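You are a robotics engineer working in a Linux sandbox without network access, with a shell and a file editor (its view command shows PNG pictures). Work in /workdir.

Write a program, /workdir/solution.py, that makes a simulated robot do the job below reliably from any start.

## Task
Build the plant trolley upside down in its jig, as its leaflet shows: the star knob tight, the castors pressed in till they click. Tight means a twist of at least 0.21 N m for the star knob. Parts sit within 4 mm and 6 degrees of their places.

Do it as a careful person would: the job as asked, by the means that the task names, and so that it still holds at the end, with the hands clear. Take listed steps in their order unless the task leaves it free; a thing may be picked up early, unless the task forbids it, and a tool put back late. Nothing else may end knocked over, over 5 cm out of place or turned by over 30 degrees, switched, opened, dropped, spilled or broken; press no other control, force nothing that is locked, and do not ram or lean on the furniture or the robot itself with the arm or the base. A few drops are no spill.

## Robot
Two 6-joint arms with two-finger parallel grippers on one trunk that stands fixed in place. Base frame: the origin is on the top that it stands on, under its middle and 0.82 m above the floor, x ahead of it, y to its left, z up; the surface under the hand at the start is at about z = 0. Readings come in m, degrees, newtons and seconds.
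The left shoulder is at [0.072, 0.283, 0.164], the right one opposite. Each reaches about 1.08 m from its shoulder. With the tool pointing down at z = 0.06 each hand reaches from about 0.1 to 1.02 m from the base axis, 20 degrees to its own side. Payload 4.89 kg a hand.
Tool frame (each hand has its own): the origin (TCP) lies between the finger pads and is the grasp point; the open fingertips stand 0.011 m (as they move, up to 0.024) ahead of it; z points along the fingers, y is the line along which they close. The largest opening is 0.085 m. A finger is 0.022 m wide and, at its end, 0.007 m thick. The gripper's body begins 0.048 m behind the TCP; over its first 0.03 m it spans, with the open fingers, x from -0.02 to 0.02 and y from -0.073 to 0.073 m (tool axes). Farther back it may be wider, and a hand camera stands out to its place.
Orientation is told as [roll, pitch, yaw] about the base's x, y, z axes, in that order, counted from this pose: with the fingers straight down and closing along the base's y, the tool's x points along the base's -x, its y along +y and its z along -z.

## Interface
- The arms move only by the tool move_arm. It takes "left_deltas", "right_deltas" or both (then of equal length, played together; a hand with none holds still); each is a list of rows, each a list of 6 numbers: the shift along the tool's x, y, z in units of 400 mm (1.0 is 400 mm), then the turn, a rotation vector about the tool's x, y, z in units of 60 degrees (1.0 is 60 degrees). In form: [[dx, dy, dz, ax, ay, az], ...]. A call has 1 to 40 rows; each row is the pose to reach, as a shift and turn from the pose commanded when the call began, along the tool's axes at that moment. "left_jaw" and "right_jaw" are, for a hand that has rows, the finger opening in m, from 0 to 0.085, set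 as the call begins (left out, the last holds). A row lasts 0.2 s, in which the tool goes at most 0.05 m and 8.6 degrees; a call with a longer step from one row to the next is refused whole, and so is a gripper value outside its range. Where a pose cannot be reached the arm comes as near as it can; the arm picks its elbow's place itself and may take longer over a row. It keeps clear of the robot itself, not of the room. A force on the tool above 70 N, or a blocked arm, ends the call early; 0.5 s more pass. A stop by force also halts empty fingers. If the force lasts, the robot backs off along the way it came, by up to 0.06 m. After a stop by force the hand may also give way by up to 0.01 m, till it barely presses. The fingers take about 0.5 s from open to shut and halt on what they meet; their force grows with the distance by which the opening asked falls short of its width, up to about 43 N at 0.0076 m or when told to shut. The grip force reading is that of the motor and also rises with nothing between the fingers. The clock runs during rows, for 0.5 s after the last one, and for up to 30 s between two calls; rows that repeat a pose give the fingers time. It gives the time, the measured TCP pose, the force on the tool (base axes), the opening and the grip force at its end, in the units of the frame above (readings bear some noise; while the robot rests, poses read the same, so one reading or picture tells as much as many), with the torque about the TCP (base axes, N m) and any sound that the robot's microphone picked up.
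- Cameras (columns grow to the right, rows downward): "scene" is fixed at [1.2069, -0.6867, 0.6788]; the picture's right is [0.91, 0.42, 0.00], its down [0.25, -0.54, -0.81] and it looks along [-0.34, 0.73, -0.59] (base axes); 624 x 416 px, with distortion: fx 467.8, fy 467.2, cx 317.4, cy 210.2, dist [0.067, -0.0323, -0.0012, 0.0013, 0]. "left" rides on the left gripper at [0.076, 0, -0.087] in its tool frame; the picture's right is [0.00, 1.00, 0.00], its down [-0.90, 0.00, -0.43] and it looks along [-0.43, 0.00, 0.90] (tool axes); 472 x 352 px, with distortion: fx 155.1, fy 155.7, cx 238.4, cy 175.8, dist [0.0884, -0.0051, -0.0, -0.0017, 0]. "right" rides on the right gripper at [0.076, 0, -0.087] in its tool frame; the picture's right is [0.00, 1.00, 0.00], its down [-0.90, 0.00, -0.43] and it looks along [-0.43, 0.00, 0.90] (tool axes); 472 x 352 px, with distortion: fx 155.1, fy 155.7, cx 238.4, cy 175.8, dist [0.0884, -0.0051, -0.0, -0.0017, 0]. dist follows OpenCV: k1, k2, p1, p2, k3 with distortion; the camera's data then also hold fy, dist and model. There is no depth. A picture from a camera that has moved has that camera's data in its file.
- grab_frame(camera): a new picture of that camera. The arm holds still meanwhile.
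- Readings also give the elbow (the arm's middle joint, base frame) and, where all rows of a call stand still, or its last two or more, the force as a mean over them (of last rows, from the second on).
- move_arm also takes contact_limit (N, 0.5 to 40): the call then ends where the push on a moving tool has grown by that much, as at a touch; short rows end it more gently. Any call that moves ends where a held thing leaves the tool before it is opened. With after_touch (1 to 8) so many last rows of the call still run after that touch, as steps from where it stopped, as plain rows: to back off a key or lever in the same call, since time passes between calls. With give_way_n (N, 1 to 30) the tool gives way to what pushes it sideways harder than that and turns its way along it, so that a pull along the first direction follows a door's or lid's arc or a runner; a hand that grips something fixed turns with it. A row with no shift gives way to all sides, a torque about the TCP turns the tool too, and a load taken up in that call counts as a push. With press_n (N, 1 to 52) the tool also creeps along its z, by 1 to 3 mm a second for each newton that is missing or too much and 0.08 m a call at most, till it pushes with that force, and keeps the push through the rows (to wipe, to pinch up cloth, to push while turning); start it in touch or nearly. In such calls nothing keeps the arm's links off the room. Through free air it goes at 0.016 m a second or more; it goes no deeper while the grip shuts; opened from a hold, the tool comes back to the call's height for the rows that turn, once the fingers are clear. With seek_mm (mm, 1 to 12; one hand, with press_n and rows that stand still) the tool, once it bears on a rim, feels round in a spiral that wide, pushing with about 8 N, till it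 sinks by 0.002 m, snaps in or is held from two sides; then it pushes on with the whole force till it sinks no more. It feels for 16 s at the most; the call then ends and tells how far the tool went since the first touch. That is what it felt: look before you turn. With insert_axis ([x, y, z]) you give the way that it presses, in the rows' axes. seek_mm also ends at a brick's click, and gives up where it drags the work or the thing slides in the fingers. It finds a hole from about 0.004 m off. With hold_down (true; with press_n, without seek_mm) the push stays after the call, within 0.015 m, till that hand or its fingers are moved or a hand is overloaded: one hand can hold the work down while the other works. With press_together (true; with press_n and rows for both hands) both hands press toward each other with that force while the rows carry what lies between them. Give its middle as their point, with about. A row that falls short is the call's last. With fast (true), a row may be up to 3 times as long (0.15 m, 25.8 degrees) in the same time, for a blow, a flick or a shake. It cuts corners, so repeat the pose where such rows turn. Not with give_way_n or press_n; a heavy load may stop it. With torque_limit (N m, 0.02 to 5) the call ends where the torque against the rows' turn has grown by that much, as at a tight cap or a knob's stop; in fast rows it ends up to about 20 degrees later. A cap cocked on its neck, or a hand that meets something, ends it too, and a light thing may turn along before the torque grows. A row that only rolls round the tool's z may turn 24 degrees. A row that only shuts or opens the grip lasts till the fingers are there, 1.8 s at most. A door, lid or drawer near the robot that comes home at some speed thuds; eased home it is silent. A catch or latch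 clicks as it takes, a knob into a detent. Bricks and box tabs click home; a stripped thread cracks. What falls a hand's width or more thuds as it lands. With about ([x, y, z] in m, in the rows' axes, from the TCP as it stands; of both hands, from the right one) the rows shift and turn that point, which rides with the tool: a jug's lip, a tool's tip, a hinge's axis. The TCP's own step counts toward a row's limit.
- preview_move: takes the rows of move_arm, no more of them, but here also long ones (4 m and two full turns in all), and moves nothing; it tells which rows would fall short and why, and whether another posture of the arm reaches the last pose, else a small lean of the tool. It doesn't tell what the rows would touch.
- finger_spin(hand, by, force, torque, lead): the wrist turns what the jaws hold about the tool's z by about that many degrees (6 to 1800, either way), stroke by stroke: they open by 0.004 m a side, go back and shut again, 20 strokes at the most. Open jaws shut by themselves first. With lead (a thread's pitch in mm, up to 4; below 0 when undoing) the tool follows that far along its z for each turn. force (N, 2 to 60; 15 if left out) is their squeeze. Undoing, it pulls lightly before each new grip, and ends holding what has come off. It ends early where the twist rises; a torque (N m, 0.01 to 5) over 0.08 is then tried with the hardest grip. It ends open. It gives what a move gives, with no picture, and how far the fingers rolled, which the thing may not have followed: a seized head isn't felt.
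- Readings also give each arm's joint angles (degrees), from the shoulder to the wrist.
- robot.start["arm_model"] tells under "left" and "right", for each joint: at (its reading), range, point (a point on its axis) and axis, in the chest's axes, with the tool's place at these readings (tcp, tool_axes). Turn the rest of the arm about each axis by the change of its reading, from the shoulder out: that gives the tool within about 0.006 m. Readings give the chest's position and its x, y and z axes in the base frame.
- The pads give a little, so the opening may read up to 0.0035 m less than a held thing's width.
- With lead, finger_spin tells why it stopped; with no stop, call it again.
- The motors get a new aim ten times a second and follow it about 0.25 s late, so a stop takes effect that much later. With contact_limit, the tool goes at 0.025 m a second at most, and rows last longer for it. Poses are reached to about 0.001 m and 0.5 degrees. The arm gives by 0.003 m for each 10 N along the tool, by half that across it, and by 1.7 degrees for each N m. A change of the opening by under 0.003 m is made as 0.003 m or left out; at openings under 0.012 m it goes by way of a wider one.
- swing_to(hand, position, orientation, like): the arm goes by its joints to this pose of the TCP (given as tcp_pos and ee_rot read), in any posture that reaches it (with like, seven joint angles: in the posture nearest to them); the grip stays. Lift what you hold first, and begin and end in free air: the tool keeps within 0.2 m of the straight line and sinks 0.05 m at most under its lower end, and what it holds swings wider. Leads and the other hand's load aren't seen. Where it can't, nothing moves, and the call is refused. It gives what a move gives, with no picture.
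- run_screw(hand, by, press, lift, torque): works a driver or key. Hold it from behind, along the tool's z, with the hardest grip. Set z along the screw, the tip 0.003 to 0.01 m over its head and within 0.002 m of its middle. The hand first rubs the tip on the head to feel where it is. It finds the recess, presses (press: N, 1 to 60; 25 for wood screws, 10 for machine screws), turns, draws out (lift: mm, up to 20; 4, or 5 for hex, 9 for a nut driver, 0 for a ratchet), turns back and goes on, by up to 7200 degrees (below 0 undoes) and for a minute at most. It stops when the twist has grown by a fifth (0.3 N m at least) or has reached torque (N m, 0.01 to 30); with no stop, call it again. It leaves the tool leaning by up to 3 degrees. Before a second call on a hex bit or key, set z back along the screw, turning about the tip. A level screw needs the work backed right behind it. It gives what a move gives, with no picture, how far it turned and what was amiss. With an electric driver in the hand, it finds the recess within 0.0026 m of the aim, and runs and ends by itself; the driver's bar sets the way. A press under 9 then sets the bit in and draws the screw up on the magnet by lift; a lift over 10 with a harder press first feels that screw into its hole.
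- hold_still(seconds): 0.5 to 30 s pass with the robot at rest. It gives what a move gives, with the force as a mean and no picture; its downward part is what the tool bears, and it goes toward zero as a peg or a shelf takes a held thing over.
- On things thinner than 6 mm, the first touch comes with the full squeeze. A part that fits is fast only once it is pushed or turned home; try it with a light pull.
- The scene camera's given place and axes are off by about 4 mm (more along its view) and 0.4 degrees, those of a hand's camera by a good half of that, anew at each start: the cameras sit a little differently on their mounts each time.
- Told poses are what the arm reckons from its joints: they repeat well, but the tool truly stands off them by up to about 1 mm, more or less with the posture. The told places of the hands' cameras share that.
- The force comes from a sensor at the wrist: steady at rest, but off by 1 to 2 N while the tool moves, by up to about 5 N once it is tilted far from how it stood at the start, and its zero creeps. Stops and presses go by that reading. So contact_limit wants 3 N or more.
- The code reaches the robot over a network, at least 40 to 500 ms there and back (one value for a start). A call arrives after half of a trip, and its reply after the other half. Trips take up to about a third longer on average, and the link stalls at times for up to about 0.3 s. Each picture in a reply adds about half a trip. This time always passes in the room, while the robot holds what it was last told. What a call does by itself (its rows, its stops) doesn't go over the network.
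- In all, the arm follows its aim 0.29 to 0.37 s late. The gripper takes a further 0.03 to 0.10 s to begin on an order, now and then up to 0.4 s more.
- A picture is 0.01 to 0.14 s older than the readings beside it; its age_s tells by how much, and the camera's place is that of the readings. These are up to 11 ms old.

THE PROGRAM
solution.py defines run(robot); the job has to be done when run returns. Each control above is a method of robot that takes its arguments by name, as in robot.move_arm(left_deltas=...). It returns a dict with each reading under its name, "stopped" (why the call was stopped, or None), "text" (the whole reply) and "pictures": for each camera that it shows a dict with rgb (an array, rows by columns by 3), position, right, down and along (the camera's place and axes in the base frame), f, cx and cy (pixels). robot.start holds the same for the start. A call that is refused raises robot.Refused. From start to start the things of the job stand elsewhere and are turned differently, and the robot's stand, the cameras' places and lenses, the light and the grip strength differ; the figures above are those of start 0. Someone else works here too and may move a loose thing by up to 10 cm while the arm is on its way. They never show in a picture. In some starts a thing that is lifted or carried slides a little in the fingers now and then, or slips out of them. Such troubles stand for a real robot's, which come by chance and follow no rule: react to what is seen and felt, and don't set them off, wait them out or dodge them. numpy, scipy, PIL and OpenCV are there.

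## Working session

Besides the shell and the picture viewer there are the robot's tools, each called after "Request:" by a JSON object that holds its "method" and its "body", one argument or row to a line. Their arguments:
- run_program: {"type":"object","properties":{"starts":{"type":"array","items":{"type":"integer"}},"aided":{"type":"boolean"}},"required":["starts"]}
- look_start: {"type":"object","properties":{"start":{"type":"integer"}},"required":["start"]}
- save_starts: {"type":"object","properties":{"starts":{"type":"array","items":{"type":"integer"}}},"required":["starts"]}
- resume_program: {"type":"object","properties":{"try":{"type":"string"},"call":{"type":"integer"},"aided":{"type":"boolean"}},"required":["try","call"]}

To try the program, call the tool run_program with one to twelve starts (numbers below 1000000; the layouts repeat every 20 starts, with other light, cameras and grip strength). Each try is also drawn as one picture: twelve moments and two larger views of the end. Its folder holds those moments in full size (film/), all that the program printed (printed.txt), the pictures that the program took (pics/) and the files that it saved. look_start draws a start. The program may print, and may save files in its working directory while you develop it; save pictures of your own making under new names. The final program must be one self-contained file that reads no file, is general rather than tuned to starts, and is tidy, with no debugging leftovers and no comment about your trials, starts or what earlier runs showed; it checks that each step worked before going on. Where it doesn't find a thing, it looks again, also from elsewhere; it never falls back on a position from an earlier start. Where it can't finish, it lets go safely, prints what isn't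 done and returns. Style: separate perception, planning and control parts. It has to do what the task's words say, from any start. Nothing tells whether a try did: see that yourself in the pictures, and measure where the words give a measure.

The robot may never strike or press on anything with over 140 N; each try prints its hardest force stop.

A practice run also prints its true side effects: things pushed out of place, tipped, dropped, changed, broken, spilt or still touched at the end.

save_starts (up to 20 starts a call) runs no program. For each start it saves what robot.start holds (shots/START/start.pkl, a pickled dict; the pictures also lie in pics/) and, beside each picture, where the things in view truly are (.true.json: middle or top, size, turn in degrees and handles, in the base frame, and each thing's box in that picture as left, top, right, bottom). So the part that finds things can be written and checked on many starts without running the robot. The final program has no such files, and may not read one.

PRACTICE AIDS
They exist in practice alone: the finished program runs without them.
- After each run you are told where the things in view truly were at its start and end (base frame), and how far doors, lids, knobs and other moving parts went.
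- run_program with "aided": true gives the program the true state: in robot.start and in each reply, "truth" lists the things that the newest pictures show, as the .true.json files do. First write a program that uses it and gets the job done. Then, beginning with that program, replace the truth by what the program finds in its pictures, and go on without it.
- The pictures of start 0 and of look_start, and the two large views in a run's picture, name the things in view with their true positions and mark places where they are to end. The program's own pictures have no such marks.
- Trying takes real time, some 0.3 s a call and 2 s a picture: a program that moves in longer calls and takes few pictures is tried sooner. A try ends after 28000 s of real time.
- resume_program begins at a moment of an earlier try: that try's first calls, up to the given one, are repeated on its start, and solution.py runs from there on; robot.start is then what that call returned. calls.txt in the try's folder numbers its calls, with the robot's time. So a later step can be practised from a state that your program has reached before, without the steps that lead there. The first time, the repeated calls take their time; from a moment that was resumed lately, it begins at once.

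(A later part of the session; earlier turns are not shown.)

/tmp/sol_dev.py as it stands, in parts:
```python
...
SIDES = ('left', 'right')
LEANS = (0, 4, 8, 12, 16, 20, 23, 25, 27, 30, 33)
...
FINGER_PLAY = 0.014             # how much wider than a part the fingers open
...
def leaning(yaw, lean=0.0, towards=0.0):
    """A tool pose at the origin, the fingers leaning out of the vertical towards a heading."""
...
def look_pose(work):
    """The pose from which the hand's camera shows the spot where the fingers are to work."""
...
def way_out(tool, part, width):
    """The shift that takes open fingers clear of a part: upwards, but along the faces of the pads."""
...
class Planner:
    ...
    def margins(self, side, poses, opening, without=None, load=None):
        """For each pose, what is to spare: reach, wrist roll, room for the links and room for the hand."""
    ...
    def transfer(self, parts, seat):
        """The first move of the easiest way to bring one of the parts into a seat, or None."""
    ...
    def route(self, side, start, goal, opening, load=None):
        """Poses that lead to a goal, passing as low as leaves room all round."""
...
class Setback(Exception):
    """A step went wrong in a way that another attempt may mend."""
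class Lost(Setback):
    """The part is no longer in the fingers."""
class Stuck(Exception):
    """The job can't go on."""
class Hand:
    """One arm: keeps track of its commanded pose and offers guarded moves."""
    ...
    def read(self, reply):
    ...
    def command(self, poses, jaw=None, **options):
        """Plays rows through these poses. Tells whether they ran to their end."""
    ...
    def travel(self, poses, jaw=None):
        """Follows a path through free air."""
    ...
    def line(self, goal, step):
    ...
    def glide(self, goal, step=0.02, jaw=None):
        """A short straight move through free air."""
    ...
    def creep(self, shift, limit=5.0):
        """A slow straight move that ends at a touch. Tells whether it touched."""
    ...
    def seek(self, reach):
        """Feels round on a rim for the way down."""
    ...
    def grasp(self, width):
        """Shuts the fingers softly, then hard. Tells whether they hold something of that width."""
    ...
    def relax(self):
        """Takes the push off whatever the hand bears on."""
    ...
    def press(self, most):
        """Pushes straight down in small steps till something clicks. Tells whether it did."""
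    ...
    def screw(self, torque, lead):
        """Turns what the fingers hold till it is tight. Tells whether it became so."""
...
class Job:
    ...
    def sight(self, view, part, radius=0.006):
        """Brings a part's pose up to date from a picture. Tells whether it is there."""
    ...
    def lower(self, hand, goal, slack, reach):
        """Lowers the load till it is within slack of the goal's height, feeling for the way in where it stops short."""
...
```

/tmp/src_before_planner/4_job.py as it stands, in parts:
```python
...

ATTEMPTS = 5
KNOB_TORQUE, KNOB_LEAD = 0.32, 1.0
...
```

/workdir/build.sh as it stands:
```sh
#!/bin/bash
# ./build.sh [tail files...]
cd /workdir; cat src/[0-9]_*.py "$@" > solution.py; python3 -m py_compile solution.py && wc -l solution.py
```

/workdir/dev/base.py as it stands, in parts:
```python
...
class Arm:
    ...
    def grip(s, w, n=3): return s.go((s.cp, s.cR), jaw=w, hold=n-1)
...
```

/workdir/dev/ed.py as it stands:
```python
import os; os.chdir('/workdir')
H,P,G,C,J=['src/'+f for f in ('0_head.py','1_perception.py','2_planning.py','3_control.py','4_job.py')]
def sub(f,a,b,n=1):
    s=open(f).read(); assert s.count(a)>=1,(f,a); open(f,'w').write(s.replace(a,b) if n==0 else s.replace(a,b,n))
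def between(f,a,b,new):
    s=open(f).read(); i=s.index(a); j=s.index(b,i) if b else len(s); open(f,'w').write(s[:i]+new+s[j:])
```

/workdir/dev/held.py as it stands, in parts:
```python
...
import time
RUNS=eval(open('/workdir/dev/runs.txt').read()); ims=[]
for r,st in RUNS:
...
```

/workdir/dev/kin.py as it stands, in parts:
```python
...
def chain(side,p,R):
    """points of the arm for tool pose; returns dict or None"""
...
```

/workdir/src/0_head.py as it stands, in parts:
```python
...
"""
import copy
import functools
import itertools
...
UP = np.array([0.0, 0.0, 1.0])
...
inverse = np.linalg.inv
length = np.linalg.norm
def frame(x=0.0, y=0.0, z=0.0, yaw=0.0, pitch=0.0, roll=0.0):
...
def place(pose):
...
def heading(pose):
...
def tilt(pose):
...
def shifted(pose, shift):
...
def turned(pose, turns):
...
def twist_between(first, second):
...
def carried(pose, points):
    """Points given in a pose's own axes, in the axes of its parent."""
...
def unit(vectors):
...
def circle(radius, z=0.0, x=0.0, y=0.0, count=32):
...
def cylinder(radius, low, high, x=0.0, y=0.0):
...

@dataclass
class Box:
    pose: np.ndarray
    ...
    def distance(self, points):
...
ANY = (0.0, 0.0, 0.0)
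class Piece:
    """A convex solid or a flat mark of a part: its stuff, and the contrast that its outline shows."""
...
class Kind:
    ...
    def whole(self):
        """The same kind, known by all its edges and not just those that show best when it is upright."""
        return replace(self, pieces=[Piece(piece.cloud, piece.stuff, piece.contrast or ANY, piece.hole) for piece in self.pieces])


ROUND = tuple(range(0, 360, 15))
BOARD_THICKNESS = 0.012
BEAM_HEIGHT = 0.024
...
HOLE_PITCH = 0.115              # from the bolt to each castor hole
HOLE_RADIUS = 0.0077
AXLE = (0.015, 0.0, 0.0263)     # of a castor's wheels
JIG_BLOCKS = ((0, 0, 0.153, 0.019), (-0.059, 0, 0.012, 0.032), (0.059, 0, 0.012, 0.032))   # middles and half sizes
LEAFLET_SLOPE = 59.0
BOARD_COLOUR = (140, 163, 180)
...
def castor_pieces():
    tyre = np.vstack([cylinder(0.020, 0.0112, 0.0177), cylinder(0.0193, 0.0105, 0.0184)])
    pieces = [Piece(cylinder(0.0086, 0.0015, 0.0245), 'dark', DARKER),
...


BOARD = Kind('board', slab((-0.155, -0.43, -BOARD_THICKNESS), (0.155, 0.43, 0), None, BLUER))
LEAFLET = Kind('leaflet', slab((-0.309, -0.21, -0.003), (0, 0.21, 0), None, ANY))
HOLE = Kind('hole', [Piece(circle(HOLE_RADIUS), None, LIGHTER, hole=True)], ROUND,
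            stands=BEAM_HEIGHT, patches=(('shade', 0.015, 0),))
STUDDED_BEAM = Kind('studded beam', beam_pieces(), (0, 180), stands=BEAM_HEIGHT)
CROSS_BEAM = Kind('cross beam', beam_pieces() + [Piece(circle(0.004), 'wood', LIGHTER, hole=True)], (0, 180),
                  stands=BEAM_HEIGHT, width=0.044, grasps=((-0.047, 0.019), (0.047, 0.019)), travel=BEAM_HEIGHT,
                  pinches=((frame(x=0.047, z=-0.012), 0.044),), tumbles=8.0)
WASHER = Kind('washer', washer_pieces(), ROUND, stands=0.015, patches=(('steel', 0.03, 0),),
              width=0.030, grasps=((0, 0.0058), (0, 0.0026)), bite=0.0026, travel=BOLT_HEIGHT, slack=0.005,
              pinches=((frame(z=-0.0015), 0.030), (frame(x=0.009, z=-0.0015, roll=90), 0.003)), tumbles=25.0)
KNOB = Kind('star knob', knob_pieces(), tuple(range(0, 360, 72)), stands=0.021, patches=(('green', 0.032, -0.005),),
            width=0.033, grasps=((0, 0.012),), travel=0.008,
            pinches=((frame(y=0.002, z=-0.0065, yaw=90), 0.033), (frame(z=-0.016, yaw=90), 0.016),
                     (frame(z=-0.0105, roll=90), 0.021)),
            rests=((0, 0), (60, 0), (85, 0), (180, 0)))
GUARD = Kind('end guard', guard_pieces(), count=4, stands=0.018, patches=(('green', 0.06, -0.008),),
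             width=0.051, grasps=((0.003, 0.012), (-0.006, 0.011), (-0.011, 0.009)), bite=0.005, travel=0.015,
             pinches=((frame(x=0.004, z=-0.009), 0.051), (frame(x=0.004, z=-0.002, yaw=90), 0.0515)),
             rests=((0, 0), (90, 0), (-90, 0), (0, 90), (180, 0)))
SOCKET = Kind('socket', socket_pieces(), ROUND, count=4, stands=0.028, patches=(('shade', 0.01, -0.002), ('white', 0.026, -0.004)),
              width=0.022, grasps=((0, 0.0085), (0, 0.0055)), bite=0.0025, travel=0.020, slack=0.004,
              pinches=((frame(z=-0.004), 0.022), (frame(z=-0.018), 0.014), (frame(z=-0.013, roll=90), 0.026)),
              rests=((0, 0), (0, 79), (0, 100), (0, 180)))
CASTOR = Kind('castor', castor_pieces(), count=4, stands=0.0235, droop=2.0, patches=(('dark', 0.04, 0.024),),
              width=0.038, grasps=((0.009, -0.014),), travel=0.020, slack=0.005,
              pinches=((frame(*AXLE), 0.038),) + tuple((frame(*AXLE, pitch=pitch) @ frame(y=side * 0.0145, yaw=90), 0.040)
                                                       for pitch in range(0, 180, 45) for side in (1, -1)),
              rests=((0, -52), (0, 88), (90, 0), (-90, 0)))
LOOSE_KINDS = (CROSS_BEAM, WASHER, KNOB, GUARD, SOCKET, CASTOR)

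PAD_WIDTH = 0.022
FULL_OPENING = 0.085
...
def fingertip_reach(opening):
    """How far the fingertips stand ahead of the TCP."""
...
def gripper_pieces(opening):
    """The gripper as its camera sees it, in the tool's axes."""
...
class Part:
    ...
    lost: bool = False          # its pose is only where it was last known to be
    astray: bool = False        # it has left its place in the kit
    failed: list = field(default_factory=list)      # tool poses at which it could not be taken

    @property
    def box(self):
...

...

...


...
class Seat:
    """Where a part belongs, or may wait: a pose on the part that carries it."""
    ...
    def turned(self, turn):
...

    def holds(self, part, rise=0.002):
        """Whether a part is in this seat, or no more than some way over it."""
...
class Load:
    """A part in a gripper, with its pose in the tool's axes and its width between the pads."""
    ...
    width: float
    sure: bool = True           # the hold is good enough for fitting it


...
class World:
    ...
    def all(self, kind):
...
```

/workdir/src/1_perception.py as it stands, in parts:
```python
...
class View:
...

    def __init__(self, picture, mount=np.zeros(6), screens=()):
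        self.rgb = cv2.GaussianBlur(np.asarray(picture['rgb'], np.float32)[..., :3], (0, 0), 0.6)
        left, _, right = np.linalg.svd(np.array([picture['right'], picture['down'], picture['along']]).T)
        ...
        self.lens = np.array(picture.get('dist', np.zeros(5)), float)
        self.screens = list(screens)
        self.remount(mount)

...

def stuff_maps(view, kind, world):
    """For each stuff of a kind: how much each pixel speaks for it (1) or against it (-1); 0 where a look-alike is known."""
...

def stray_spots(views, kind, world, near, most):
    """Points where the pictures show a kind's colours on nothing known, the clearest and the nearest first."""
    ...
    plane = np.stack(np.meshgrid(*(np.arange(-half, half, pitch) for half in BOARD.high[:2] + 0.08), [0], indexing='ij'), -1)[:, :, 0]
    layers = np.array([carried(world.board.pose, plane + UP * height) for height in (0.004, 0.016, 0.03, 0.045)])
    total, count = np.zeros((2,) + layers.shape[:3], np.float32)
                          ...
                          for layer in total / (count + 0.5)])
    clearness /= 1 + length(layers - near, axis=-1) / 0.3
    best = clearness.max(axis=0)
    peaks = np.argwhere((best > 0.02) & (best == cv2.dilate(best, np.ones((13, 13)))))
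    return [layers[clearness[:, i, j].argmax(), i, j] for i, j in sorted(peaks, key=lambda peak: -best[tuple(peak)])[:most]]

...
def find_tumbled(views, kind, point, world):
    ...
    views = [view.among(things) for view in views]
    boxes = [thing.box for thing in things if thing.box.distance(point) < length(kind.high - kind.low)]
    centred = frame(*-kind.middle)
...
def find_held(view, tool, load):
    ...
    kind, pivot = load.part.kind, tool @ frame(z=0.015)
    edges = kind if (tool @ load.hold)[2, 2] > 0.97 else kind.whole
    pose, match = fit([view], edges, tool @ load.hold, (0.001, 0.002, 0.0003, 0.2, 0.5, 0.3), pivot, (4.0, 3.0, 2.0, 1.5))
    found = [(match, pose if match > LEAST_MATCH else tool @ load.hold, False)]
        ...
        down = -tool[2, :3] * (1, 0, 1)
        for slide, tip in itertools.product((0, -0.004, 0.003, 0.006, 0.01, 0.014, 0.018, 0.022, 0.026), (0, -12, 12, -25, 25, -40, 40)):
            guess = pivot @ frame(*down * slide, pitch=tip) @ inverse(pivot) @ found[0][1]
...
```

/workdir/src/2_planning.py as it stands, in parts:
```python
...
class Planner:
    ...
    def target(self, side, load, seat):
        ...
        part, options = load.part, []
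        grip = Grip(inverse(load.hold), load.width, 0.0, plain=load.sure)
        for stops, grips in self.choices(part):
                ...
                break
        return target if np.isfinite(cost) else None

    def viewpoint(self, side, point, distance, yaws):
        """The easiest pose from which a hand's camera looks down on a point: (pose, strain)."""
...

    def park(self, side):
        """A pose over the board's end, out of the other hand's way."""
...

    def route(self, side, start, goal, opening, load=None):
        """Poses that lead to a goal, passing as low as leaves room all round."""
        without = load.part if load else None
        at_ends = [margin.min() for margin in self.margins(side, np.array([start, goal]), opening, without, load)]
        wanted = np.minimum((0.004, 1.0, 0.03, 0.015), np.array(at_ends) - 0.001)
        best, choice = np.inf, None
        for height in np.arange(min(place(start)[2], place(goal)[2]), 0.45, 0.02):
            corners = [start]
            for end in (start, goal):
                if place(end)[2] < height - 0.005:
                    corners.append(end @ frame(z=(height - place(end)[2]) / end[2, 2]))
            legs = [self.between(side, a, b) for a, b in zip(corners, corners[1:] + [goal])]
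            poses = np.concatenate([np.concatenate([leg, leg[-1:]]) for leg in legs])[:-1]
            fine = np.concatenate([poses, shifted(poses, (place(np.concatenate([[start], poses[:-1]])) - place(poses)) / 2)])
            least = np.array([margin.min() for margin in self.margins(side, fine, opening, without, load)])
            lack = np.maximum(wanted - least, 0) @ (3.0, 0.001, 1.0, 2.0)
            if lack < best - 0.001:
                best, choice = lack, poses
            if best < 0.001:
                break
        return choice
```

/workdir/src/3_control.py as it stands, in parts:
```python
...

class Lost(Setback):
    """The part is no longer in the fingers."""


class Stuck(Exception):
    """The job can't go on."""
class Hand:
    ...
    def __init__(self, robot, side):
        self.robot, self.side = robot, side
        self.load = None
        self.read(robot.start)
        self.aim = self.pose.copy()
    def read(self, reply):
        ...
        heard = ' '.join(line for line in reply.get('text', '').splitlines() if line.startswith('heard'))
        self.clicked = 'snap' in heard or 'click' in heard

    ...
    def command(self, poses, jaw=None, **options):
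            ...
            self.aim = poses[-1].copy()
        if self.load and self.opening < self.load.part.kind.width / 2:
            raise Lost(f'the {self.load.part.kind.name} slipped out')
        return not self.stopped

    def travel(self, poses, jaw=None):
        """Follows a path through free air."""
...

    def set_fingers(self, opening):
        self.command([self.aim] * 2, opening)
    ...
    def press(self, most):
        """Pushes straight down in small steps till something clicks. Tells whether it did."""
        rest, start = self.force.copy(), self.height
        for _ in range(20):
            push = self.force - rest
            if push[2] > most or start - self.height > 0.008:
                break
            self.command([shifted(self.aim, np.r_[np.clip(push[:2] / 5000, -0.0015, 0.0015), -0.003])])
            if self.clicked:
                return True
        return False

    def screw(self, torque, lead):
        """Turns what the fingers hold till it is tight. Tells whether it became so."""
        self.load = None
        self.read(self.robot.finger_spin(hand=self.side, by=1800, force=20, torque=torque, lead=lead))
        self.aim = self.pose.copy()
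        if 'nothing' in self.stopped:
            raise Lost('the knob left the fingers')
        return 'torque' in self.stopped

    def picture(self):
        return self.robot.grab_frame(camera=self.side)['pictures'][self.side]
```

```bash
cd /workdir && cat > /tmp/e4.py <<'E'
import sys; sys.path.insert(0,'/workdir/dev')
from ed import *
sub(P,"def stray_spots(views, kind, world, near, most):","def stray_spots(views, kind, world, near, radius):")
sub(P,"    clearness /= 1 + length(layers - near, axis=-1) / 0.3\n","    clearness /= 1 + (length((layers - near)[..., :2], axis=-1) / radius) ** 2 + (layers[..., 2] - world.floor) / 0.2\n")
sub(P,"for i, j in sorted(peaks, key=lambda peak: -best[tuple(peak)])[:most]]","for i, j in sorted(peaks, key=lambda peak: -best[tuple(peak)])]")
sub(P,"for height in (0.004, 0.016, 0.03, 0.045)])","for height in 0.3 * size + np.array([0, 0.012, 0.024])])")
sub(P,"boxes = [thing.box for thing in things if thing.box.distance(point) < length(kind.high - kind.low)]","boxes = [thing.box for thing in things if thing.kind is not CASTOR and thing.box.distance(point) < length(kind.high - kind.low)]")
sub(P,"    edges = kind if (tool @ load.hold)[2, 2] > 0.97 else kind.whole\n","    edges = kind.edges(tool @ load.hold)\n")
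sub(P,"(0, -12, 12, -25, 25, -40, 40)):","(0, -6, 6, -14, 14, -25, 25, -38, 38)):")
sub(P,'''def stuff_maps''','''def sight(view, part, world, radius=0.006):
    """Brings a resting part's pose up to date from a picture. Tells whether it is there."""
    view, edges = view.among(world.near(part.middle, part)), part.kind.edges(part.pose)
    yaws = range(-32, 33, 8) if edges is KNOB else (0,)
    pose, match = fit([view], edges, sweep(view, edges, part.pose, radius, yaws), LEVEL_SPREAD)
    if match > LEAST_MATCH:
        part.pose = pose
    return match > LEAST_MATCH


def sight_seat(view, seat, world):
    """A seat's pose, brought up to date from the part that carries it and from the hole in that part."""
    sight(view, seat.base, world, 0.004)
    if seat.kind in (GUARD, SOCKET):
        hole = shifted(seat.pose, -UP * place(seat.offset)[2])
        found, match = fit([view.among(world.near(place(hole), seat.base))], HOLE, hole, LEVEL_SPREAD)
        if match > LEAST_MATCH:
            return shifted(seat.pose, place(found) - place(hole))
    return seat.pose


def stuff_maps''')
sub(H,'''Piece(piece.cloud, piece.stuff, piece.contrast or ANY, piece.hole) for piece in self.pieces])
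''','''Piece(piece.cloud, piece.stuff, piece.contrast or ANY, piece.hole) for piece in self.pieces])

    def edges(self, pose):
        return self if pose[2, 2] > 0.97 else self.whole
''')
sub(H,"    astray: bool = False        # it has left its place in the kit\n","    astray: bool = False        # it has left its place in the kit\n    fast: bool = False          # it has clicked in or been screwed tight\n")
between(H,"    def holds(self, part","@dataclass\nclass Load",'''    def holds(self, part):
        """Whether a part is in this seat. A knob or a castor may have some way to go yet."""
        misses = np.array([twist_between(pose, part.pose) for pose in turned(self.pose, self.turns)])
        if part.fast:
            return length(misses[0, :3]) < 0.008
        near = length(misses[0, :2]) < 0.003 and -0.003 < misses[0, 2] < {KNOB: 0.013, CASTOR: 0.005}.get(self.kind, 0.002)
        return near and np.degrees(length(misses[:, 3:], axis=1).min()) < (9 if self.turns is ROUND else 4)


''')
between(G,"    def viewpoint","    def park",'''    def drag(self, part):
        """How shut fingers can draw a part towards free room: the side, the tool's pose on its top and the shift; or None."""
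        cloud, boxes = part.cloud, [thing.box for thing in self.world.near(part.middle, part)]
        top = cloud[cloud[:, 2] > cloud[:, 2].max() - 0.002].mean(axis=0)
        inward = unit((place(self.world.board.pose) - top) * (1, 1, 0))
        shift = max(circle(0.03, count=16), key=lambda way: 0.1 * way @ inward + sum(
            min([box.distance(cloud + share * way).min() for box in boxes] + [0.03]) for share in (0.2, 0.6, 1.0)))
        options = []
        for side in SIDES:
            poses = self.fan(side, top, ROUND) @ frame(z=-fingertip_reach(0.0))
            strains = sum(self.strain(side, shifted(poses, way), 0.0, part) for way in (0.002 * UP, shift + 0.002 * UP, 0.03 * UP))
            options.append((strains.min(), side, poses[strains.argmin()]))
        strain, side, pose = min(options, key=lambda option: option[0])
        return (side, pose, shift) if np.isfinite(strain) else None

    def fan(self, side, point, yaws):
        """Tool poses at a point, with the fingers leaning more and more away from the shoulder."""
        bearing = np.degrees(np.arctan2(*(point - self.arms[side].base)[1::-1]))
        return np.array([frame(*point) @ leaning(heading(self.world.board.pose) + yaw, lean, bearing) for yaw in yaws for lean in LEANS])

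    def viewpoints(self, side, point, yaws, offset):
        """For each yaw that allows one, the easiest pose at some offset from a point; and what they cost together."""
        poses, cost = [], 0.0
        for yaw in yaws:
            fan = np.concatenate([self.fan(side, point, [yaw]) @ frame(*offset) @ frame(z=-back) for back in (0, 0.03)])
            strains = self.strain(side, fan, FULL_OPENING) + np.repeat((0, 2), len(LEANS))
            cost += min(strains.min(), 30)
            poses += [fan[strains.argmin()]] if np.isfinite(strains.min()) else []
        return poses, cost

''')
between(G,"    def route",None,'''    def route(self, side, start, goal, opening, load=None):
        """Poses that lead to a goal, passing as low as leaves room all round."""
        without = load.part if load else None
        at_ends = [margin.min() for margin in self.margins(side, np.array([start, goal]), opening, without, load)]
        wanted = np.minimum((0.004, 1.0, 0.03, 0.02), np.array(at_ends) - 0.001)
        best, choice = np.inf, None
        for height, along_tool in itertools.product(np.arange(min(start[2, 3], goal[2, 3]), 0.45, 0.02), (True, False)):
            corners = [start]
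            for end in (start, goal):
                way = end[:3, 2] / end[2, 2] if along_tool else UP
                corners += [shifted(end, (height - end[2, 3]) * way)] if end[2, 3] < height - 0.005 else []
            legs = [self.between(side, a, b) for a, b in zip(corners, corners[1:] + [goal])]
            poses = np.concatenate([np.concatenate([leg, leg[-1:]]) for leg in legs])[:-1]
            fine = np.concatenate([poses, shifted(poses, (place(np.concatenate([[start], poses[:-1]])) - place(poses)) / 2)])
            least = np.array([margin.min() for margin in self.margins(side, fine, opening, without, load)])
            lack = np.maximum(wanted - least, 0) @ (3.0, 0.001, 1.0, 2.0)
            if lack < best - 0.001:
                best, choice = lack, poses
            if best < 0.001:
                break
        return choice
''')
sub(C,"        self.load = None\n        self.read(robot.start)","        self.load, self.clicks = None, 0\n        self.read(robot.start)")
sub(C,"        self.clicked = 'snap' in heard or 'click' in heard","        self.clicks += 'snap' in heard or 'click' in heard")
sub(C,"self.opening < self.load.part.kind.width / 2","self.opening < self.load.width / 2")
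sub(C,'''    def set_fingers''','''    def wipe(self, shift):
        """Slides the fingertips along, bearing down lightly."""
        self.command(self.line(shifted(self.aim, shift), 0.004), press_n=4, insert_axis=(-self.aim[2, :3]).tolist())

    def set_fingers''')
sub(C,'''        rest, start = self.force.copy(), self.height
        for _ in range(20):
            push = self.force - rest
            if push[2] > most or start - self.height > 0.008:
                break
            self.command([shifted(self.aim, np.r_[np.clip(push[:2] / 5000, -0.0015, 0.0015), -0.003])])
            if self.clicked:
                return True
        return False
''','''        rest, start = self.force.copy(), self.height
        for _ in range(20):
            push = self.force - rest
            if self.clicks or push[2] > most or start - self.height > 0.008:
                break
            self.command([shifted(self.aim, np.r_[np.clip(push[:2] / 5000, -0.0015, 0.0015), -0.003])])
        return self.clicks > 0
''')
open(C,'a').write('''

class Station:
    """Both hands at the bench: takes each about while the other is out of its way, and lets them look."""

    def __init__(self, hands, planner):
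        self.hands, self.planner, self.world = hands, planner, planner.world
        self.mounts = {side: np.zeros(6) for side in SIDES}
        self.parked = set()

    def go(self, hand, goal, opening=None):
        for other in self.hands.values():
            if other is not hand:
                self.park(other)
        self.parked.discard(hand)
        hand.travel(self.planner.route(hand.side, hand.aim, goal, max(hand.opening, opening or 0.0), hand.load), opening)

    def park(self, hand):
        if hand not in self.parked:
            hand.travel(self.planner.route(hand.side, hand.aim, self.planner.park(hand.side), hand.opening, hand.load))
            self.parked.add(hand)

    def look(self, hand):
        view = View(hand.picture(), self.mounts[hand.side], [(hand.pose, gripper_pieces(hand.opening))])
        view.balance(self.world.board)
        view.side = hand.side
        return view

    def views_of(self, point, yaws, offset, sides=SIDES):
        """Pictures of a point from several sides, by the hand that gets there best."""
        options = {side: self.planner.viewpoints(side, point, yaws, offset) for side in sides}
        hand, views = self.hands[min(sides, key=lambda side: options[side][1])], []
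        for pose in options[hand.side][0]:
            try:
                self.go(hand, pose, FULL_OPENING)
            except Setback as setback:
                print(f'Looking from where the hand is: {setback}.')
            views.append(self.look(hand))
        return views
''')
between(J,'ATTEMPTS = ',None,'''ROUNDS = 14                     # moves and mishaps that one part may take
KNOB_TORQUE, KNOB_LEAD = 0.32, 1.0
MOST_PRESS = 46.0
FROM_ABOVE = (-0.04, 0.0, -0.18)        # the tool's offsets from a point that its camera is to show
FROM_NEAR = (-0.04, 0.0, -0.1)
FROM_ASIDE = (0.02, 0.0, -0.075)
THREE_SIDES = (110, 0, -110)


def find_bench(robot, hands):
    """The kit's board and its leaflet, from the scene camera."""
    picture = robot.start['pictures']['scene']
    for _ in range(3):
        view = View(picture)
        board = find_board(view)
        if board:
            view.balance(board)
            leaflet = find_leaflet(view, board)
            if leaflet:
                return World(board, leaflet)
        for hand in hands.values():
            hand.glide(shifted(hand.aim, (0, 0.05 * np.sign(place(hand.aim)[1]), 0.06)))
        picture = robot.grab_frame(camera='scene')['pictures']['scene']
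    raise Stuck('the kit and its leaflet were not found')


class Scout:
    """Finds the kit's parts at the start, and again whenever one is not where it was."""

    def __init__(self, station):
        self.station, self.planner, self.world = station, station.planner, station.world

    def scan(self, stations, across):
        """Pictures along the board, looking one way on the way out and the other on the way back."""
        points = list(carried(self.world.board.pose, [(across, along, 0.0) for along in stations]))
        return [view for yaw, way in ((90, 1), (-90, -1)) for point in points[::way]
                for view in self.station.views_of(point, [yaw], FROM_ABOVE)]

    def rescans(self):
        return (self.scan((-0.36, -0.2, 0.0, 0.2, 0.36), across) for across in (0.04, -0.07))

    def calibrate(self, side, views, marks):
        """Finds how a hand's camera sits, by looking at holes from three sides till the sightings agree."""
        points = sorted((place(pose) for _, pose in marks), key=lambda point: self.planner.viewpoints(side, point, THREE_SIDES, FROM_NEAR)[1])
        for point in points[:3]:
            views += self.station.views_of(point, THREE_SIDES, FROM_NEAR, [side])
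            self.station.mounts[side], sightings, scatter = calibrate(views, marks)
            if sightings >= 8 and scatter < 0.35:
                break

    def take_stock(self, views):
        """Adds the parts that the pictures show to the list. Tells whether the kit is complete."""
        world = self.world
        for kind in LOOSE_KINDS:
            for pose, match in find_parts(views, kind, world):
                along = abs(pose[:3, 0] @ world.board.pose[:3, 1]) > 0.95
                in_jig = kind is CROSS_BEAM and along and length((place(pose) - place(world.board.pose))[:2]) < 0.03
                part = Part(STUDDED_BEAM if in_jig else kind, pose, fitted=in_jig)
                room = all(other.box.distance(part.middle) > 0.005 for other in world.parts)
                if room and match > SURE_MATCH - 0.05 and len(world.all(part.kind)) < kind.count:
                    world.parts.append(part)
        return all(len(world.all(kind)) == kind.count for kind in LOOSE_KINDS + (STUDDED_BEAM,))

    def survey(self):
        world = self.world
        views = self.scan((-0.3, -0.1, 0.1, 0.3), -0.02)
        marks = find_marks(views, world)
        if not marks:
            raise Stuck('no part of the kit was found')
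        for side in SIDES[::-1]:
            self.calibrate(side, [view for view in views if view.side == side], marks)
        leaflet_on_board = inverse(world.board.pose) @ world.leaflet.pose
        world.board.pose = fit_sheet(views, BOARD, world.board.pose)
        world.leaflet.pose = fit(views, LEAFLET, world.board.pose @ leaflet_on_board, (0.002, 0.003, 0, 0, 0, 0.5))[0]
        if not any(self.take_stock(views) for views in itertools.chain([views], self.rescans())) and not world.all(STUDDED_BEAM):
            raise Stuck('the studded beam was not found in its jig')
        world.add_fixtures()
        world.parts += [Part(kind, shifted(world.board.pose, 0.1 * UP), lost=True)
                        for kind in LOOSE_KINDS for _ in range(kind.count - len(world.all(kind)))]

    def study(self, part, spot):
        """Looks closely at a spot from three sides. Tells whether the part is there, and notes how it lies."""
        views = self.station.views_of(spot, THREE_SIDES, FROM_ASIDE)
        if len(views) < 2:
            views += self.station.views_of(spot, (60, 170, -60), FROM_NEAR)
        for point in stray_spots(views, part.kind, self.world, spot, 0.025)[:1]:
            pose, match = find_tumbled(views, part.kind, point, self.world)
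            if match > LEAST_MATCH:
                part.pose, part.lost, part.astray = pose, False, True
        return not part.lost

    def search(self, part):
        """Looks for a part: where it last was, then round that place, then all over the board."""
        last, tried = part.middle, []
        if last[2] < self.world.floor + 0.06 and self.study(part, last):
            return
        around = (self.station.views_of(np.r_[last[:2], self.world.floor], (90, -90), FROM_ABOVE) for _ in range(1))
        for views in itertools.chain(around, self.rescans()):
            spots = stray_spots(views, part.kind, self.world, last, 0.25)
            for spot in [spot for spot in spots if all(length((spot - other)[:2]) > 0.015 for other in tried)][:4]:
                tried.append(spot)
                if self.study(part, spot):
                    return
        raise Stuck(f'the {part.kind.name} was not found')


class Fitter:
    """Brings parts into their seats one move at a time, planning anew after each."""

    def __init__(self, station, scout):
        self.station, self.scout, self.planner, self.world = station, scout, station.planner, station.world

    def take(self, transfer):
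        """Looks at a part and grips it."""
        hand, part, width = self.station.hands[transfer.side], transfer.part, transfer.grip.width
        self.station.go(hand, look_pose(transfer.pick), width + FINGER_PLAY)
        if not sight(self.station.look(hand), part, self.world):
            part.lost = True
            part.failed.append(transfer.pick)
            raise Setback(f'the {part.kind.name} is not where it was')
        clear = way_out(transfer.pick, part, width)
        hand.glide(shifted(transfer.pick, clear))
        hand.creep(place(transfer.pick) - place(hand.aim))
        if (place(hand.pose) - place(transfer.pick)) @ unit(clear) > 0.0025 or not hand.grasp(width):
            part.lost = True
            part.failed.append(transfer.pick)
            hand.set_fingers(width + FINGER_PLAY)
            hand.glide(shifted(hand.aim, clear))
            raise Setback(f'the fingers missed the {part.kind.name}')
        part.failed.clear()
        hand.load, hand.clicks = Load(part, inverse(hand.pose) @ part.pose @ frame(yaw=transfer.turn), width), 0
        return hand

    def lift(self, hand):
        part = hand.load.part
        part.pose, part.astray = hand.pose @ hand.load.hold, True
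        hand.glide(shifted(hand.aim, max(part.kind.travel + 0.015, self.world.floor + 0.045 - part.cloud[:, 2].min()) * UP))

    def let_go(self, hand, load):
        hand.load = None
        hand.relax()
        load.part.pose = hand.pose @ load.hold
        hand.set_fingers(load.width + FINGER_PLAY)
        hand.glide(shifted(hand.aim, way_out(hand.pose, load.part, load.width)))

    def put_down(self, hand):
        """Lowers the load onto whatever is under it and lets go."""
        hand.creep((self.world.floor - BOARD_THICKNESS - carried(hand.pose @ hand.load.hold, hand.load.part.kind.cloud)[:, 2].min()) * UP)
        hand.load.part.lost = True
        self.let_go(hand, hand.load)

    def drag(self, part):
        """Draws a part that the fingers can't get round into the open."""
        way = self.planner.drag(part)
        if way is None:
            raise Stuck(f'the {part.kind.name} is out of reach')
        hand, pose, shift = self.station.hands[way[0]], *way[1:]
        self.station.go(hand, shifted(pose, 0.03 * UP), 0.0)
        part.lost = True
        part.failed.clear()
        if hand.creep(-0.045 * UP, 4.0):
            hand.wipe(shift)
        hand.glide(shifted(hand.aim, 0.04 * UP))

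    def carry(self, hand, seat):
        """Carries the load near a seat and sees how it lies in the fingers. Gives the picture taken there."""
        load = hand.load
        self.station.go(hand, look_pose(seat.pose @ inverse(load.hold)))
        view = self.station.look(hand)
        load.hold, slid = find_held(view, hand.pose, load)
        load.part.pose = hand.pose @ load.hold
        if slid:
            load.sure = load.sure and seat.kind is not KNOB
            raise Setback(f'the {seat.kind.name} slid in the fingers')
        return view

    def set_down(self, hand, seat):
        """Leaves the load on the board. Unless it stands upright there, it may roll and has to be found again."""
        part = hand.load.part
        self.carry(hand, seat)
        hand.glide(shifted(seat.pose @ inverse(hand.load.hold), 0.012 * UP))
        self.put_down(hand)
        if tilt(seat.pose) < 1:
            part.pose, part.lost = frame(*place(part.pose)[:2], place(seat.pose)[2], heading(part.pose)), False

    def insert(self, hand, seat):
        """Lowers the load into a seat, feeling for the way in where it stops short. A guard comes from a little outside."""
        load, kind = hand.load, seat.kind
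        target = sight_seat(self.carry(hand, seat), seat, self.world)
        goal = target @ inverse(load.hold)
        for height in (0.012, 0.004):
            hand.glide(shifted(goal, 0.002 * target[:3, 0] * (kind is GUARD) + (kind.travel + height) * UP))
        if kind is KNOB:
            return
        for reach in (2 if kind is GUARD else 3, None, 3, None, 5, None):
            if reach is not None:
                hand.creep((place(goal)[2] - (0.003 if seat.final else -0.004) - hand.height) * UP)
            if hand.clicks or hand.height < place(goal)[2] + kind.slack + (0 if seat.final else 0.002):
                break
            if reach is not None:
                hand.seek(reach)
        else:
            load.sure, load.tried = not load.tried, True
            raise Setback(f'the {kind.name} did not go in')
        if kind is GUARD:
            hand.creep(target[:3, 0] * ((place(goal) - place(hand.pose)) @ target[:3, 0]) + 0.001 * UP, 6.0)
''')
E
python3 /tmp/e4.py; grep -h -E "mount|lowered|finger_spin" runs/014_start10[0-3]/log.txt | cut -c1-220 | head -70; grep -h -B3 -A4 finger_spin runs/014_start103/trace.txt | cut -c1-330
```

```text
[27 65] mount [2.8 2.9 1.8] [-0.05, 0.21, -0.17] (24, 0.13323368199893082)
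[34 82] mount [-0.2 -0.4  2.9] [-0.15, -0.19, -0.34] (14, 0.13141670194575283)
[50 152] lowered [-2.7  1.6 -0.4]
[68 190] lowered [-1.7 -0.   2.9]
[85 288]    ! finger_spin ['fingers rolled: 1130.0']
[86 353]    ! finger_spin ['fingers rolled: 900.0']
[87 379]    ! finger_spin ['fingers rolled: 127.0', 'stopped: the twist at the wrist rose to the torque asked for']
[129 474] lowered [ 1.8 -0.4  0.4]
[148 509] lowered [ 0.3  1.4 -0.1]
[165 539] lowered [-1.6  0.1  0.2]
[193 589] lowered [ 0.2 -2.1  0.5]
[211 620] lowered [ 0.1 -0.2 -3.7]
[226 642] lowered [ 0.1  0.1 -0.2]
[241 667] lowered [ 0.1 -0.2  0.2]
[256 692] lowered [ 0.1 -0.5  0.3]
[27 66] mount [ 1.7 -0.8 -2.3] [-0.06, -0.12, 0.1] (20, 0.11919425243713988)
[34 82] mount [ 1.3  0.2 -4.6] [0.07, -0.05, -0.13] (15, 0.05069716979684813)
[47 137] lowered [-0.3 -0.1 -0.2]
[64 166] lowered [ 0.4 -0.2  3. ]
[81 260]    ! finger_spin ['fingers rolled: 1120.0']
[82 324]    ! finger_spin ['fingers rolled: 900.0']
[83 349]    ! finger_spin ['fingers rolled: 131.0', 'stopped: the twist at the wrist rose to the torque asked for']
[111 408] lowered [ 2.1  0.  -0.4]
[142 474] lowered [-0.3  1.6  0. ]
[159 501] lowered [-1.8  0.2 -0.2]
[175 526] lowered [ 0.  -2.1 -0.5]
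[193 557] lowered [-0.5  0.1  1.1]
[209 582] lowered [-0.4 -2.1  0.9]
[224 605] lowered [0.8 0.3 1.4]
[240 630] lowered [-0.7 -0.3  0.9]
[257 665] lowered [-0.6 -0.5  0.8]
[282 707] lowered [-0.   0.5  1.1]
[306 747] lowered [ 2.  -0.9  1. ]
[27 59] mount [ 1.  -1.3  2.1] [0.09, 0.11, 0.07] (26, 0.1091666697074345)
[34 75] mount [ 1.4 -2.1 -0.5] [0.06, 0.04, 0.02] (3, 0.0026361955702327577)
[71 201] lowered [ 0.6 -1.4 -0. ]
[27 69] mount [-3.6  1.1  1.5] [0.1, 0.21, -0.14] (24, 0.08470983107189056)
[34 86] mount [-2.3  1.4 -1.6] [-0.28, -0.1, 0.13] (10, 0.09145810891402562)
[47 144] lowered [-0.3 -0.3  0.1]
[65 178] lowered [-0.4  0.1  2. ]
[82 276]    ! finger_spin ['fingers rolled: 1140.0']
[83 342]    ! finger_spin ['fingers rolled: 900.0']
[84 367]    ! finger_spin ['fingers rolled: 129.0', 'stopped: the twist at the wrist rose to the torque asked for']
[112 428] lowered [ 2.3 -0.1 -0.6]
[142 494] lowered [ 0.2  2.7 -0.2]
[159 524] lowered [-1.8 -0.1 -0. ]
[176 554] lowered [-0.3 -2.3 -0.1]
[195 590] lowered [-0.9  1.   0.7]
[210 615] lowered [-0.6 -0.4  1.1]
[226 647] lowered [-1.3 -0.3  1.4]
[242 677] lowered [-1.6  2.7  0.8]
[259 713] lowered [ 0.  -0.6  0.4]
[282 753] lowered [-0.1  1.1  1. ]
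[306 792] lowered [0.4 0.5 0.8]
[326 826] lowered [0.2 0.7 0.8]
79 198.8 move_arm {'left_deltas': 1} [0.8539, 0.0873, 0.0827] [0.2, -0.1, 75.0] F [0.3, 0.0, 0.3] T [0.0, 0.05, -0.01] w 0.0328 j7 88.8 
80 200.4 move_arm {'left_deltas': 4, 'contact_limit': 5.0} [0.8535, 0.0874, 0.079] [0.2, -0.1, 75.0] F [0.5, 0.3, 1.3] T [-0.05, 0.04, 0.0] w 0.0328 j7 88.8 
81 206.7 move_arm {'left_deltas': 2, 'press_n': 8, 'seek_mm': 3} [0.8555, 0.0882, 0.0769] [0.3, -0.1, 75.0] F [-1.2, 1.3, 1.3] T [-0.06, -0.05, 0.0] w 0.0328 j7 88.7 ['the left tool went since the first touch: [0.0018, 0.0008, -0.002]', 'stopped in row 2 (left hand): it sank and bears again, or is held from two sides; the comman
82 275.6 finger_spin {'hand': 'left', 'by': 1800, 'force': 20, 'torque': 0.32, 'lead': 1.0} [0.855, 0.0886, 0.0764] [-0.3, -0.3, -164.4] F [0.4, -0.2, 0.1] T [0.02, 0.06, -0.02] w 0.0483 j7 -150.7 ['fingers rolled: 1140.0', 'strokes: 7']
83 341.5 finger_spin {'hand': 'left', 'by': 1800, 'force': 20, 'torque': 0.32, 'lead': 1.0} [0.8552, 0.0894, 0.0763] [0.0, -0.3, -164.6] F [0.8, -0.1, 0.2] T [-0.01, 0.12, -0.03] w 0.0483 j7 -151.0 ['fingers rolled: 900.0', 'strokes: 6']
84 367.0 finger_spin {'hand': 'left', 'by': 1800, 'force': 20, 'torque': 0.32, 'lead': 1.0} [0.8553, 0.0898, 0.0765] [-0.2, -0.2, -69.0] F [0.1, 0.0, 0.2] T [-0.02, 0.02, -0.02] w 0.0481 j7 -55.5 ['fingers rolled: 129.0', 'strokes: 3', 'stopped: the twist at the wrist rose to the torque asked for']
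85 368.4 move_arm {'left_deltas': 2, 'left_jaw': 0.051} [0.8553, 0.0898, 0.0765] [-0.2, -0.2, -69.0] F [0.4, 0.1, 0.3] T [-0.02, 0.05, -0.03] w 0.0512 j7 -55.5 
86 369.8 move_arm {'left_deltas': 2} [0.8552, 0.0897, 0.1007] [-0.1, -0.2, -69.0] F [0.4, 0.0, -0.4] T [-0.02, 0.09, -0.03] w 0.0512 j7 -55.5 
87 374.6 move_arm {'left_deltas': 19} [0.8637, 0.1259, 0.1405] [-0.1, 0.0, 75.0] F [0.4, -0.1, 0.0] T [0.01, 0.06, -0.02] w 0.0512 j7 86.1 
88 grab_frame {'camera': 'left'}
```

```bash
cd /workdir && cat > /tmp/e5.py <<'E'
import sys; sys.path.insert(0,'/workdir/dev')
from ed import *
sub(H,"import copy\n","import contextlib\nimport copy\n")
sub(H,"    sure: bool = True           # the hold is good enough for fitting it\n","    doubts: int = 0             # from 2 on it is not fitted from this hold, from 4 on it is put down anywhere\n")
sub(H,"LOOSE_KINDS = (CROSS_BEAM, WASHER, KNOB, GUARD, SOCKET, CASTOR)\n","LOOSE_KINDS = (CROSS_BEAM, WASHER, KNOB, GUARD, SOCKET, CASTOR)\nFASTENED_KINDS = (KNOB, CASTOR)\n")
sub(H,"grasps=((0, 0.0058), (0, 0.0026)), bite=0.0026","grasps=((0, 0.0058), (0, 0.0036)), bite=0.0028")
sub(G,"plain=load.sure)","plain=load.doubts < 2)")
sub(G,"        return target if np.isfinite(cost) else None","        return target if np.isfinite(cost) and load.doubts < 4 else None")
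sub(P,"    def __init__(self, picture, mount=np.zeros(6), screens=()):\n","    def __init__(self, picture, mount=np.zeros(6), screens=(), side=None):\n")
sub(P,"        self.screens = list(screens)\n","        self.screens, self.side = list(screens), side\n")
sub(C,'''[(hand.pose, gripper_pieces(hand.opening))])
        view.balance(self.world.board)
        view.side = hand.side
''','''[(hand.pose, gripper_pieces(hand.opening))], hand.side)
        view.balance(self.world.board)
''')
sub(C,'''class Lost(Setback):
    """The part is no longer in the fingers."""


''','')
sub(C,'''            raise Lost(f'the {self.load.part.kind.name} slipped out')''','''            raise Setback(f'the {self.unload().kind.name} slipped out')''')
sub(C,'''    def travel(self, poses''','''    def unload(self):
        """Takes note that the load is no longer held, and that nothing is known yet of where it ends up."""
        part = self.load.part
        part.pose, part.lost, self.load = self.pose @ self.load.hold, True, None
        return part

    def travel(self, poses''')
sub(C,'''    def wipe(''','''    def lower(self, height, slack, reach):
        """Goes down to a height, feeling for the way in where it stops short. Tells whether it came within some slack."""
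        for wider in (0, 0, 3):
            for move in (lambda: self.creep((height - 0.003 - self.height) * UP), lambda: self.seek(reach + wider)):
                move()
                if self.clicks or self.height < height + slack:
                    return True
        return False

    def wipe(''')
between(C,"    def screw(","    def picture",'''    def screw(self, torque, lead):
        """Turns what is between the fingers till it is tight. Tells whether it became so."""
        for _ in range(6):
            self.read(self.robot.finger_spin(hand=self.side, by=1800, force=20, torque=torque, lead=lead))
            self.aim = self.pose.copy()
            if self.stopped:
                break
        return 'torque' in self.stopped

''')
between(J,"    def let_go(","    def drag(",'''    def back_off(self, hand, part, width):
        """Opens the fingers and takes them clear of a part."""
        hand.relax()
        hand.set_fingers(width + FINGER_PLAY)
        hand.glide(shifted(hand.aim, way_out(hand.pose, part, width)))

    def let_go(self, hand):
        width, part = hand.load.width, hand.unload()
        self.back_off(hand, part, width)
        return part

    def put_down(self, hand):
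        """Lowers the load onto whatever is under it and lets go."""
        hand.creep(-carried(hand.pose @ hand.load.hold, hand.load.part.kind.cloud)[:, 2].min() * UP)
        return self.let_go(hand)

''')
sub(J,'''            hand.set_fingers(width + FINGER_PLAY)
            hand.glide(shifted(hand.aim, clear))
            raise''','''            self.back_off(hand, part, width)
            raise''')
sub(J,"            load.sure = load.sure and seat.kind is not KNOB\n","            load.doubts += 2 * (seat.kind is KNOB and seat.final)\n")
between(J,"    def set_down(",None,'''    def set_down(self, hand, seat):
        """Leaves the load on the board. Unless it stands upright there, it may roll and has to be found again."""
        self.carry(hand, seat)
        hand.glide(shifted(seat.pose @ inverse(hand.load.hold), 0.012 * UP))
        part = self.put_down(hand)
        if tilt(seat.pose) < 1:
            part.pose, part.lost = frame(*place(part.pose)[:2], place(seat.pose)[2], heading(part.pose)), False

    def insert(self, hand, seat):
        """Lowers the load into a seat: a guard a little outside and then home, a knob just onto its bolt."""
        load, kind = hand.load, seat.kind
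        target = sight_seat(self.carry(hand, seat), seat, self.world)
        goal, outward = target @ inverse(load.hold), target[:3, 0]
        for height in (0.012, 0.004):
            hand.glide(shifted(goal, 0.002 * outward * (kind is GUARD) + (kind.travel + height) * UP))
        if kind is KNOB:
            hand.creep(-0.012 * UP)
            hand.seek(3)
        elif not hand.lower(place(goal)[2] + (0 if seat.final else 0.006), kind.slack, 2 if kind is GUARD else 3):
            load.doubts += 1
            raise Setback(f'the {kind.name} did not go in')
        if kind is GUARD:
            hand.creep(outward * ((place(goal) - place(hand.pose)) @ outward) + 0.001 * UP, 6.0)
        return target

    def stamp(self, hand, castor):
        """Presses a castor home with the fingertips on its tyres. Tells whether it clicked."""
        axle = carried(castor.pose, [AXLE])[0]
        on_tyres = shifted(hand.aim, axle - place(hand.aim)) @ frame(z=-TYRE_RADIUS - fingertip_reach(TYRE_GAP))
        hand.glide(shifted(on_tyres, 0.01 * UP), jaw=TYRE_GAP)
        clicked = hand.creep(-0.018 * UP) and hand.press(MOST_PRESS + 8)
        hand.glide(shifted(on_tyres, 0.015 * UP))
        return clicked

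    def finish(self, hand, seat, pose):
        """Makes the load fast in its seat if it needs that, lets go and checks that it is there."""
        part, kind, look = hand.load.part, seat.kind, look_pose(pose @ inverse(hand.load.hold))
        if kind is KNOB:
            hand.unload()
            part.fast = hand.screw(KNOB_TORQUE, KNOB_LEAD)
            self.back_off(hand, part, kind.width)
        else:
            part.fast = kind is CASTOR and hand.press(MOST_PRESS)
            self.let_go(hand)
        part.pose = pose
        if kind is CASTOR and not part.fast:
            part.fast = self.stamp(hand, part)
        self.station.go(hand, look)
        if not (sight(self.station.look(hand), part, self.world) and seat.holds(part)) or kind is KNOB and not part.fast:
            raise Setback(f'the {kind.name} does not seem to sit right')
        part.lost, part.fitted = False, True

    def fetch(self, seat):
        """Takes the part that comes next for a seat, one that has gone astray first. Gives the hand and where to put it."""
        for part in self.world.parts:
            if part.lost:
                self.scout.search(part)
        parts = self.world.loose(seat.kind)
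        parts = [part for part in parts if part.astray][:1] or parts
        part = parts[0]
        if seat.holds(part) and (part.fast or seat.kind not in FASTENED_KINDS):
            part.fitted = True
        elif len(part.failed) > 2 or not (transfer := self.planner.transfer(parts, seat)):
            self.drag(part)
        elif seat.holds(part) and transfer.target.final:
            self.finish(self.take(transfer), seat, part.pose)
        else:
            hand = self.take(transfer)
            self.lift(hand)
            self.deliver(hand, transfer.target)

    def deliver(self, hand, seat):
        if seat is None:
            self.put_down(hand)
        elif seat.base is self.world.board:
            self.set_down(hand, seat)
        elif seat.final:
            self.finish(hand, seat, self.insert(hand, seat))
        else:
            pose = self.insert(hand, seat)
            part = self.let_go(hand)
            part.pose, part.lost = shifted(pose, 0.002 * UP), False

    def rise(self):
        for hand in self.station.hands.values():
            if hand.height < self.world.floor + 0.11:
                with contextlib.suppress(Setback):
                    hand.glide(shifted(hand.aim, 0.035 * UP))

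    def install(self, seat):
        """Fills a seat. Gives the part that is in it."""
        parts = self.world.loose(seat.kind)
        for _ in range(ROUNDS):
            try:
                hand = next((hand for hand in self.station.hands.values() if hand.load), None)
                if hand:
                    self.deliver(hand, self.planner.target(hand.side, hand.load, seat))
                else:
                    self.fetch(seat)
            except Setback as setback:
                print(f'Trying again: {setback}.')
                self.rise()
            for part in parts:
                if part.fitted:
                    return part
        raise Stuck(f'the {seat.kind.name} could not be fitted')

    def withdraw(self):
        """Puts down what is still held and takes both hands clear."""
        for hand in sorted(self.station.hands.values(), key=lambda hand: hand in self.station.parked):
            with contextlib.suppress(Setback):
                if hand.load:
                    self.put_down(hand)
                self.station.park(hand)


def build(fitter, world):
    """The leaflet's steps, in their order."""
    studded = world.all(STUDDED_BEAM)[0]
    if studded.pose[:3, 0] @ world.board.pose[:3, 1] < 0:
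        studded.pose = studded.pose @ frame(yaw=180)
    cross = fitter.install(Seat(CROSS_BEAM, studded, frame(yaw=90)))
    if cross.pose[:3, 0] @ studded.pose[:3, 1] < 0:
        cross.pose = cross.pose @ frame(yaw=180)
    fitter.install(Seat(WASHER, studded, frame(z=0.003)))
    fitter.install(Seat(KNOB, studded, frame(z=0.024)))
    ends = [(cross, 180), (studded, 0), (cross, 0), (studded, 180)]
    guards = [fitter.install(Seat(GUARD, beam, frame(yaw=yaw) @ frame(x=HOLE_PITCH, z=0.003))) for beam, yaw in ends]
    sockets = [fitter.install(Seat(SOCKET, guard, frame(z=0.006))) for guard in guards]
    for socket, (beam, _) in zip(sockets, ends):
        fitter.install(Seat(CASTOR, socket, frame(yaw=heading(beam.pose) - heading(socket.pose))))


def report(parts):
    done = [part.kind for part in parts if part.fitted and (part.fast or part.kind not in FASTENED_KINDS)]
    left = [f'{kind.count - done.count(kind)} x {kind.name}' for kind in LOOSE_KINDS if done.count(kind) < kind.count]
    print('Not done: ' + ', '.join(left) + '.' if left else 'The trolley is built.')


def run(robot):
    hands = {side: Hand(robot, side) for side in SIDES}
    fitter = None
    try:
        world = find_bench(robot, hands)
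        station = Station(hands, Planner(robot.start, world))
        fitter = Fitter(station, Scout(station))
        fitter.scout.survey()
        build(fitter, world)
    except (Stuck, Setback, robot.Refused) as trouble:
        print(f'Giving up: {trouble}.')
    if fitter:
        fitter.withdraw()
    report(fitter.world.parts if fitter else [])
''')
sub(J,'''        """Takes the part that comes next for a seat, one that has gone astray first. Gives the hand and where to put it."""''','''        """Makes the next move with a part for a seat, with one that has gone astray first."""''')
sub(H,"AXLE = (0.015, 0.0, 0.0263)     # of a castor's wheels\n","AXLE = (0.015, 0.0, 0.0263)     # of a castor's wheels\nTYRE_RADIUS, TYRE_GAP = 0.020, 0.021\n")
sub(H,"cylinder(0.020, 0.0112, 0.0177)","cylinder(TYRE_RADIUS, 0.0112, 0.0177)")
E
python3 /tmp/e5.py; ./build.sh; grep -h -E "finger_spin" runs/0*/trace.txt | grep -o "\['fingers.*" | cut -c1-200 | sed -E 's/[0-9.]+/N/g' | sort | uniq -c; cat dev/reg.py
```

```text
1872 solution.py
      4 ['fingers rolled: N', 'strokes: N', 'stopped: the twist at the wrist rose to the torque asked for']
      8 ['fingers rolled: N', 'strokes: N']
from lib import *
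import collections
RUNS=eval(open('/workdir/dev/runs.txt').read())
def truth_of(e,k,q):
    ts=[t for t in e['truth'] if t['name']==NAMES[k.name]]; c=carried(q,[k.middle])[0]
    t=min(ts,key=lambda t:length(np.array(t['centre'])-c),default=None)
    return None if t is None or length(np.array(t['centre'])[:2]-c[:2])>0.012 else np.array(t['centre'])-c
acc=collections.defaultdict(list); low=[]
for r,st in RUNS:
    rows=[]
    for e in runlog(r,st):
        if e['tag'] not in('pick','put'): continue
        P=lparts(e); v=lview(e)
        if e['load']:
            p=P[e['load'][0]]; p.pose=e['tool']@e['load'][1]; base=P[e['seat'][0]]
            pivot=frame(*place(e['tool']@frame(z=0.015)))@shifted(e['tool'],-place(e['tool']))
            q,m=fit([v],p.kind,p.pose,(0.001,0.001,0.0003,0.2,0.5,0.3),pivot); rows.append(('held '+p.kind.name,e,m,truth_of(e,p.kind,q)))
            tag='seat '; p=base
        else: p=P[e['part']]; tag=e['tag']+' '
        w=v.among([o for o in P if o is not p and p.box.distance(place(o.pose))<0.15])
        q,m=fit([w],p.kind,sweep(w,p.kind,p.pose,0.005,range(0,72,8) if p.kind is KNOB else (0,)),LEVEL_SPREAD); rows.append((tag+p.kind.name,e,m,truth_of(e,p.kind,q)))
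    off={s:np.median([d for _,e,m,d in rows if d is not None and e['side']==s] or [np.zeros(3)],axis=0) for s in SIDES}
    for n,e,m,d in rows:
        if d is None: continue
        err=length((d-off[e['side']])[:2])*1000; acc[n].append((m,err))
        if m<0.55 or err>2.2: low.append('%s/%s:%d %s %.2f %.1f'%(r,st,e['n'],n,m,err))
for n,a in sorted(acc.items()):
    a=np.array(a); print('%-20s n %2d match min %.2f mean %.2f  err mean %.2f max %.1f'%(n,len(a),a[:,0].min(),a[:,0].mean(),a[:,1].mean(),a[:,1].max()))
print('; '.join(low))
```

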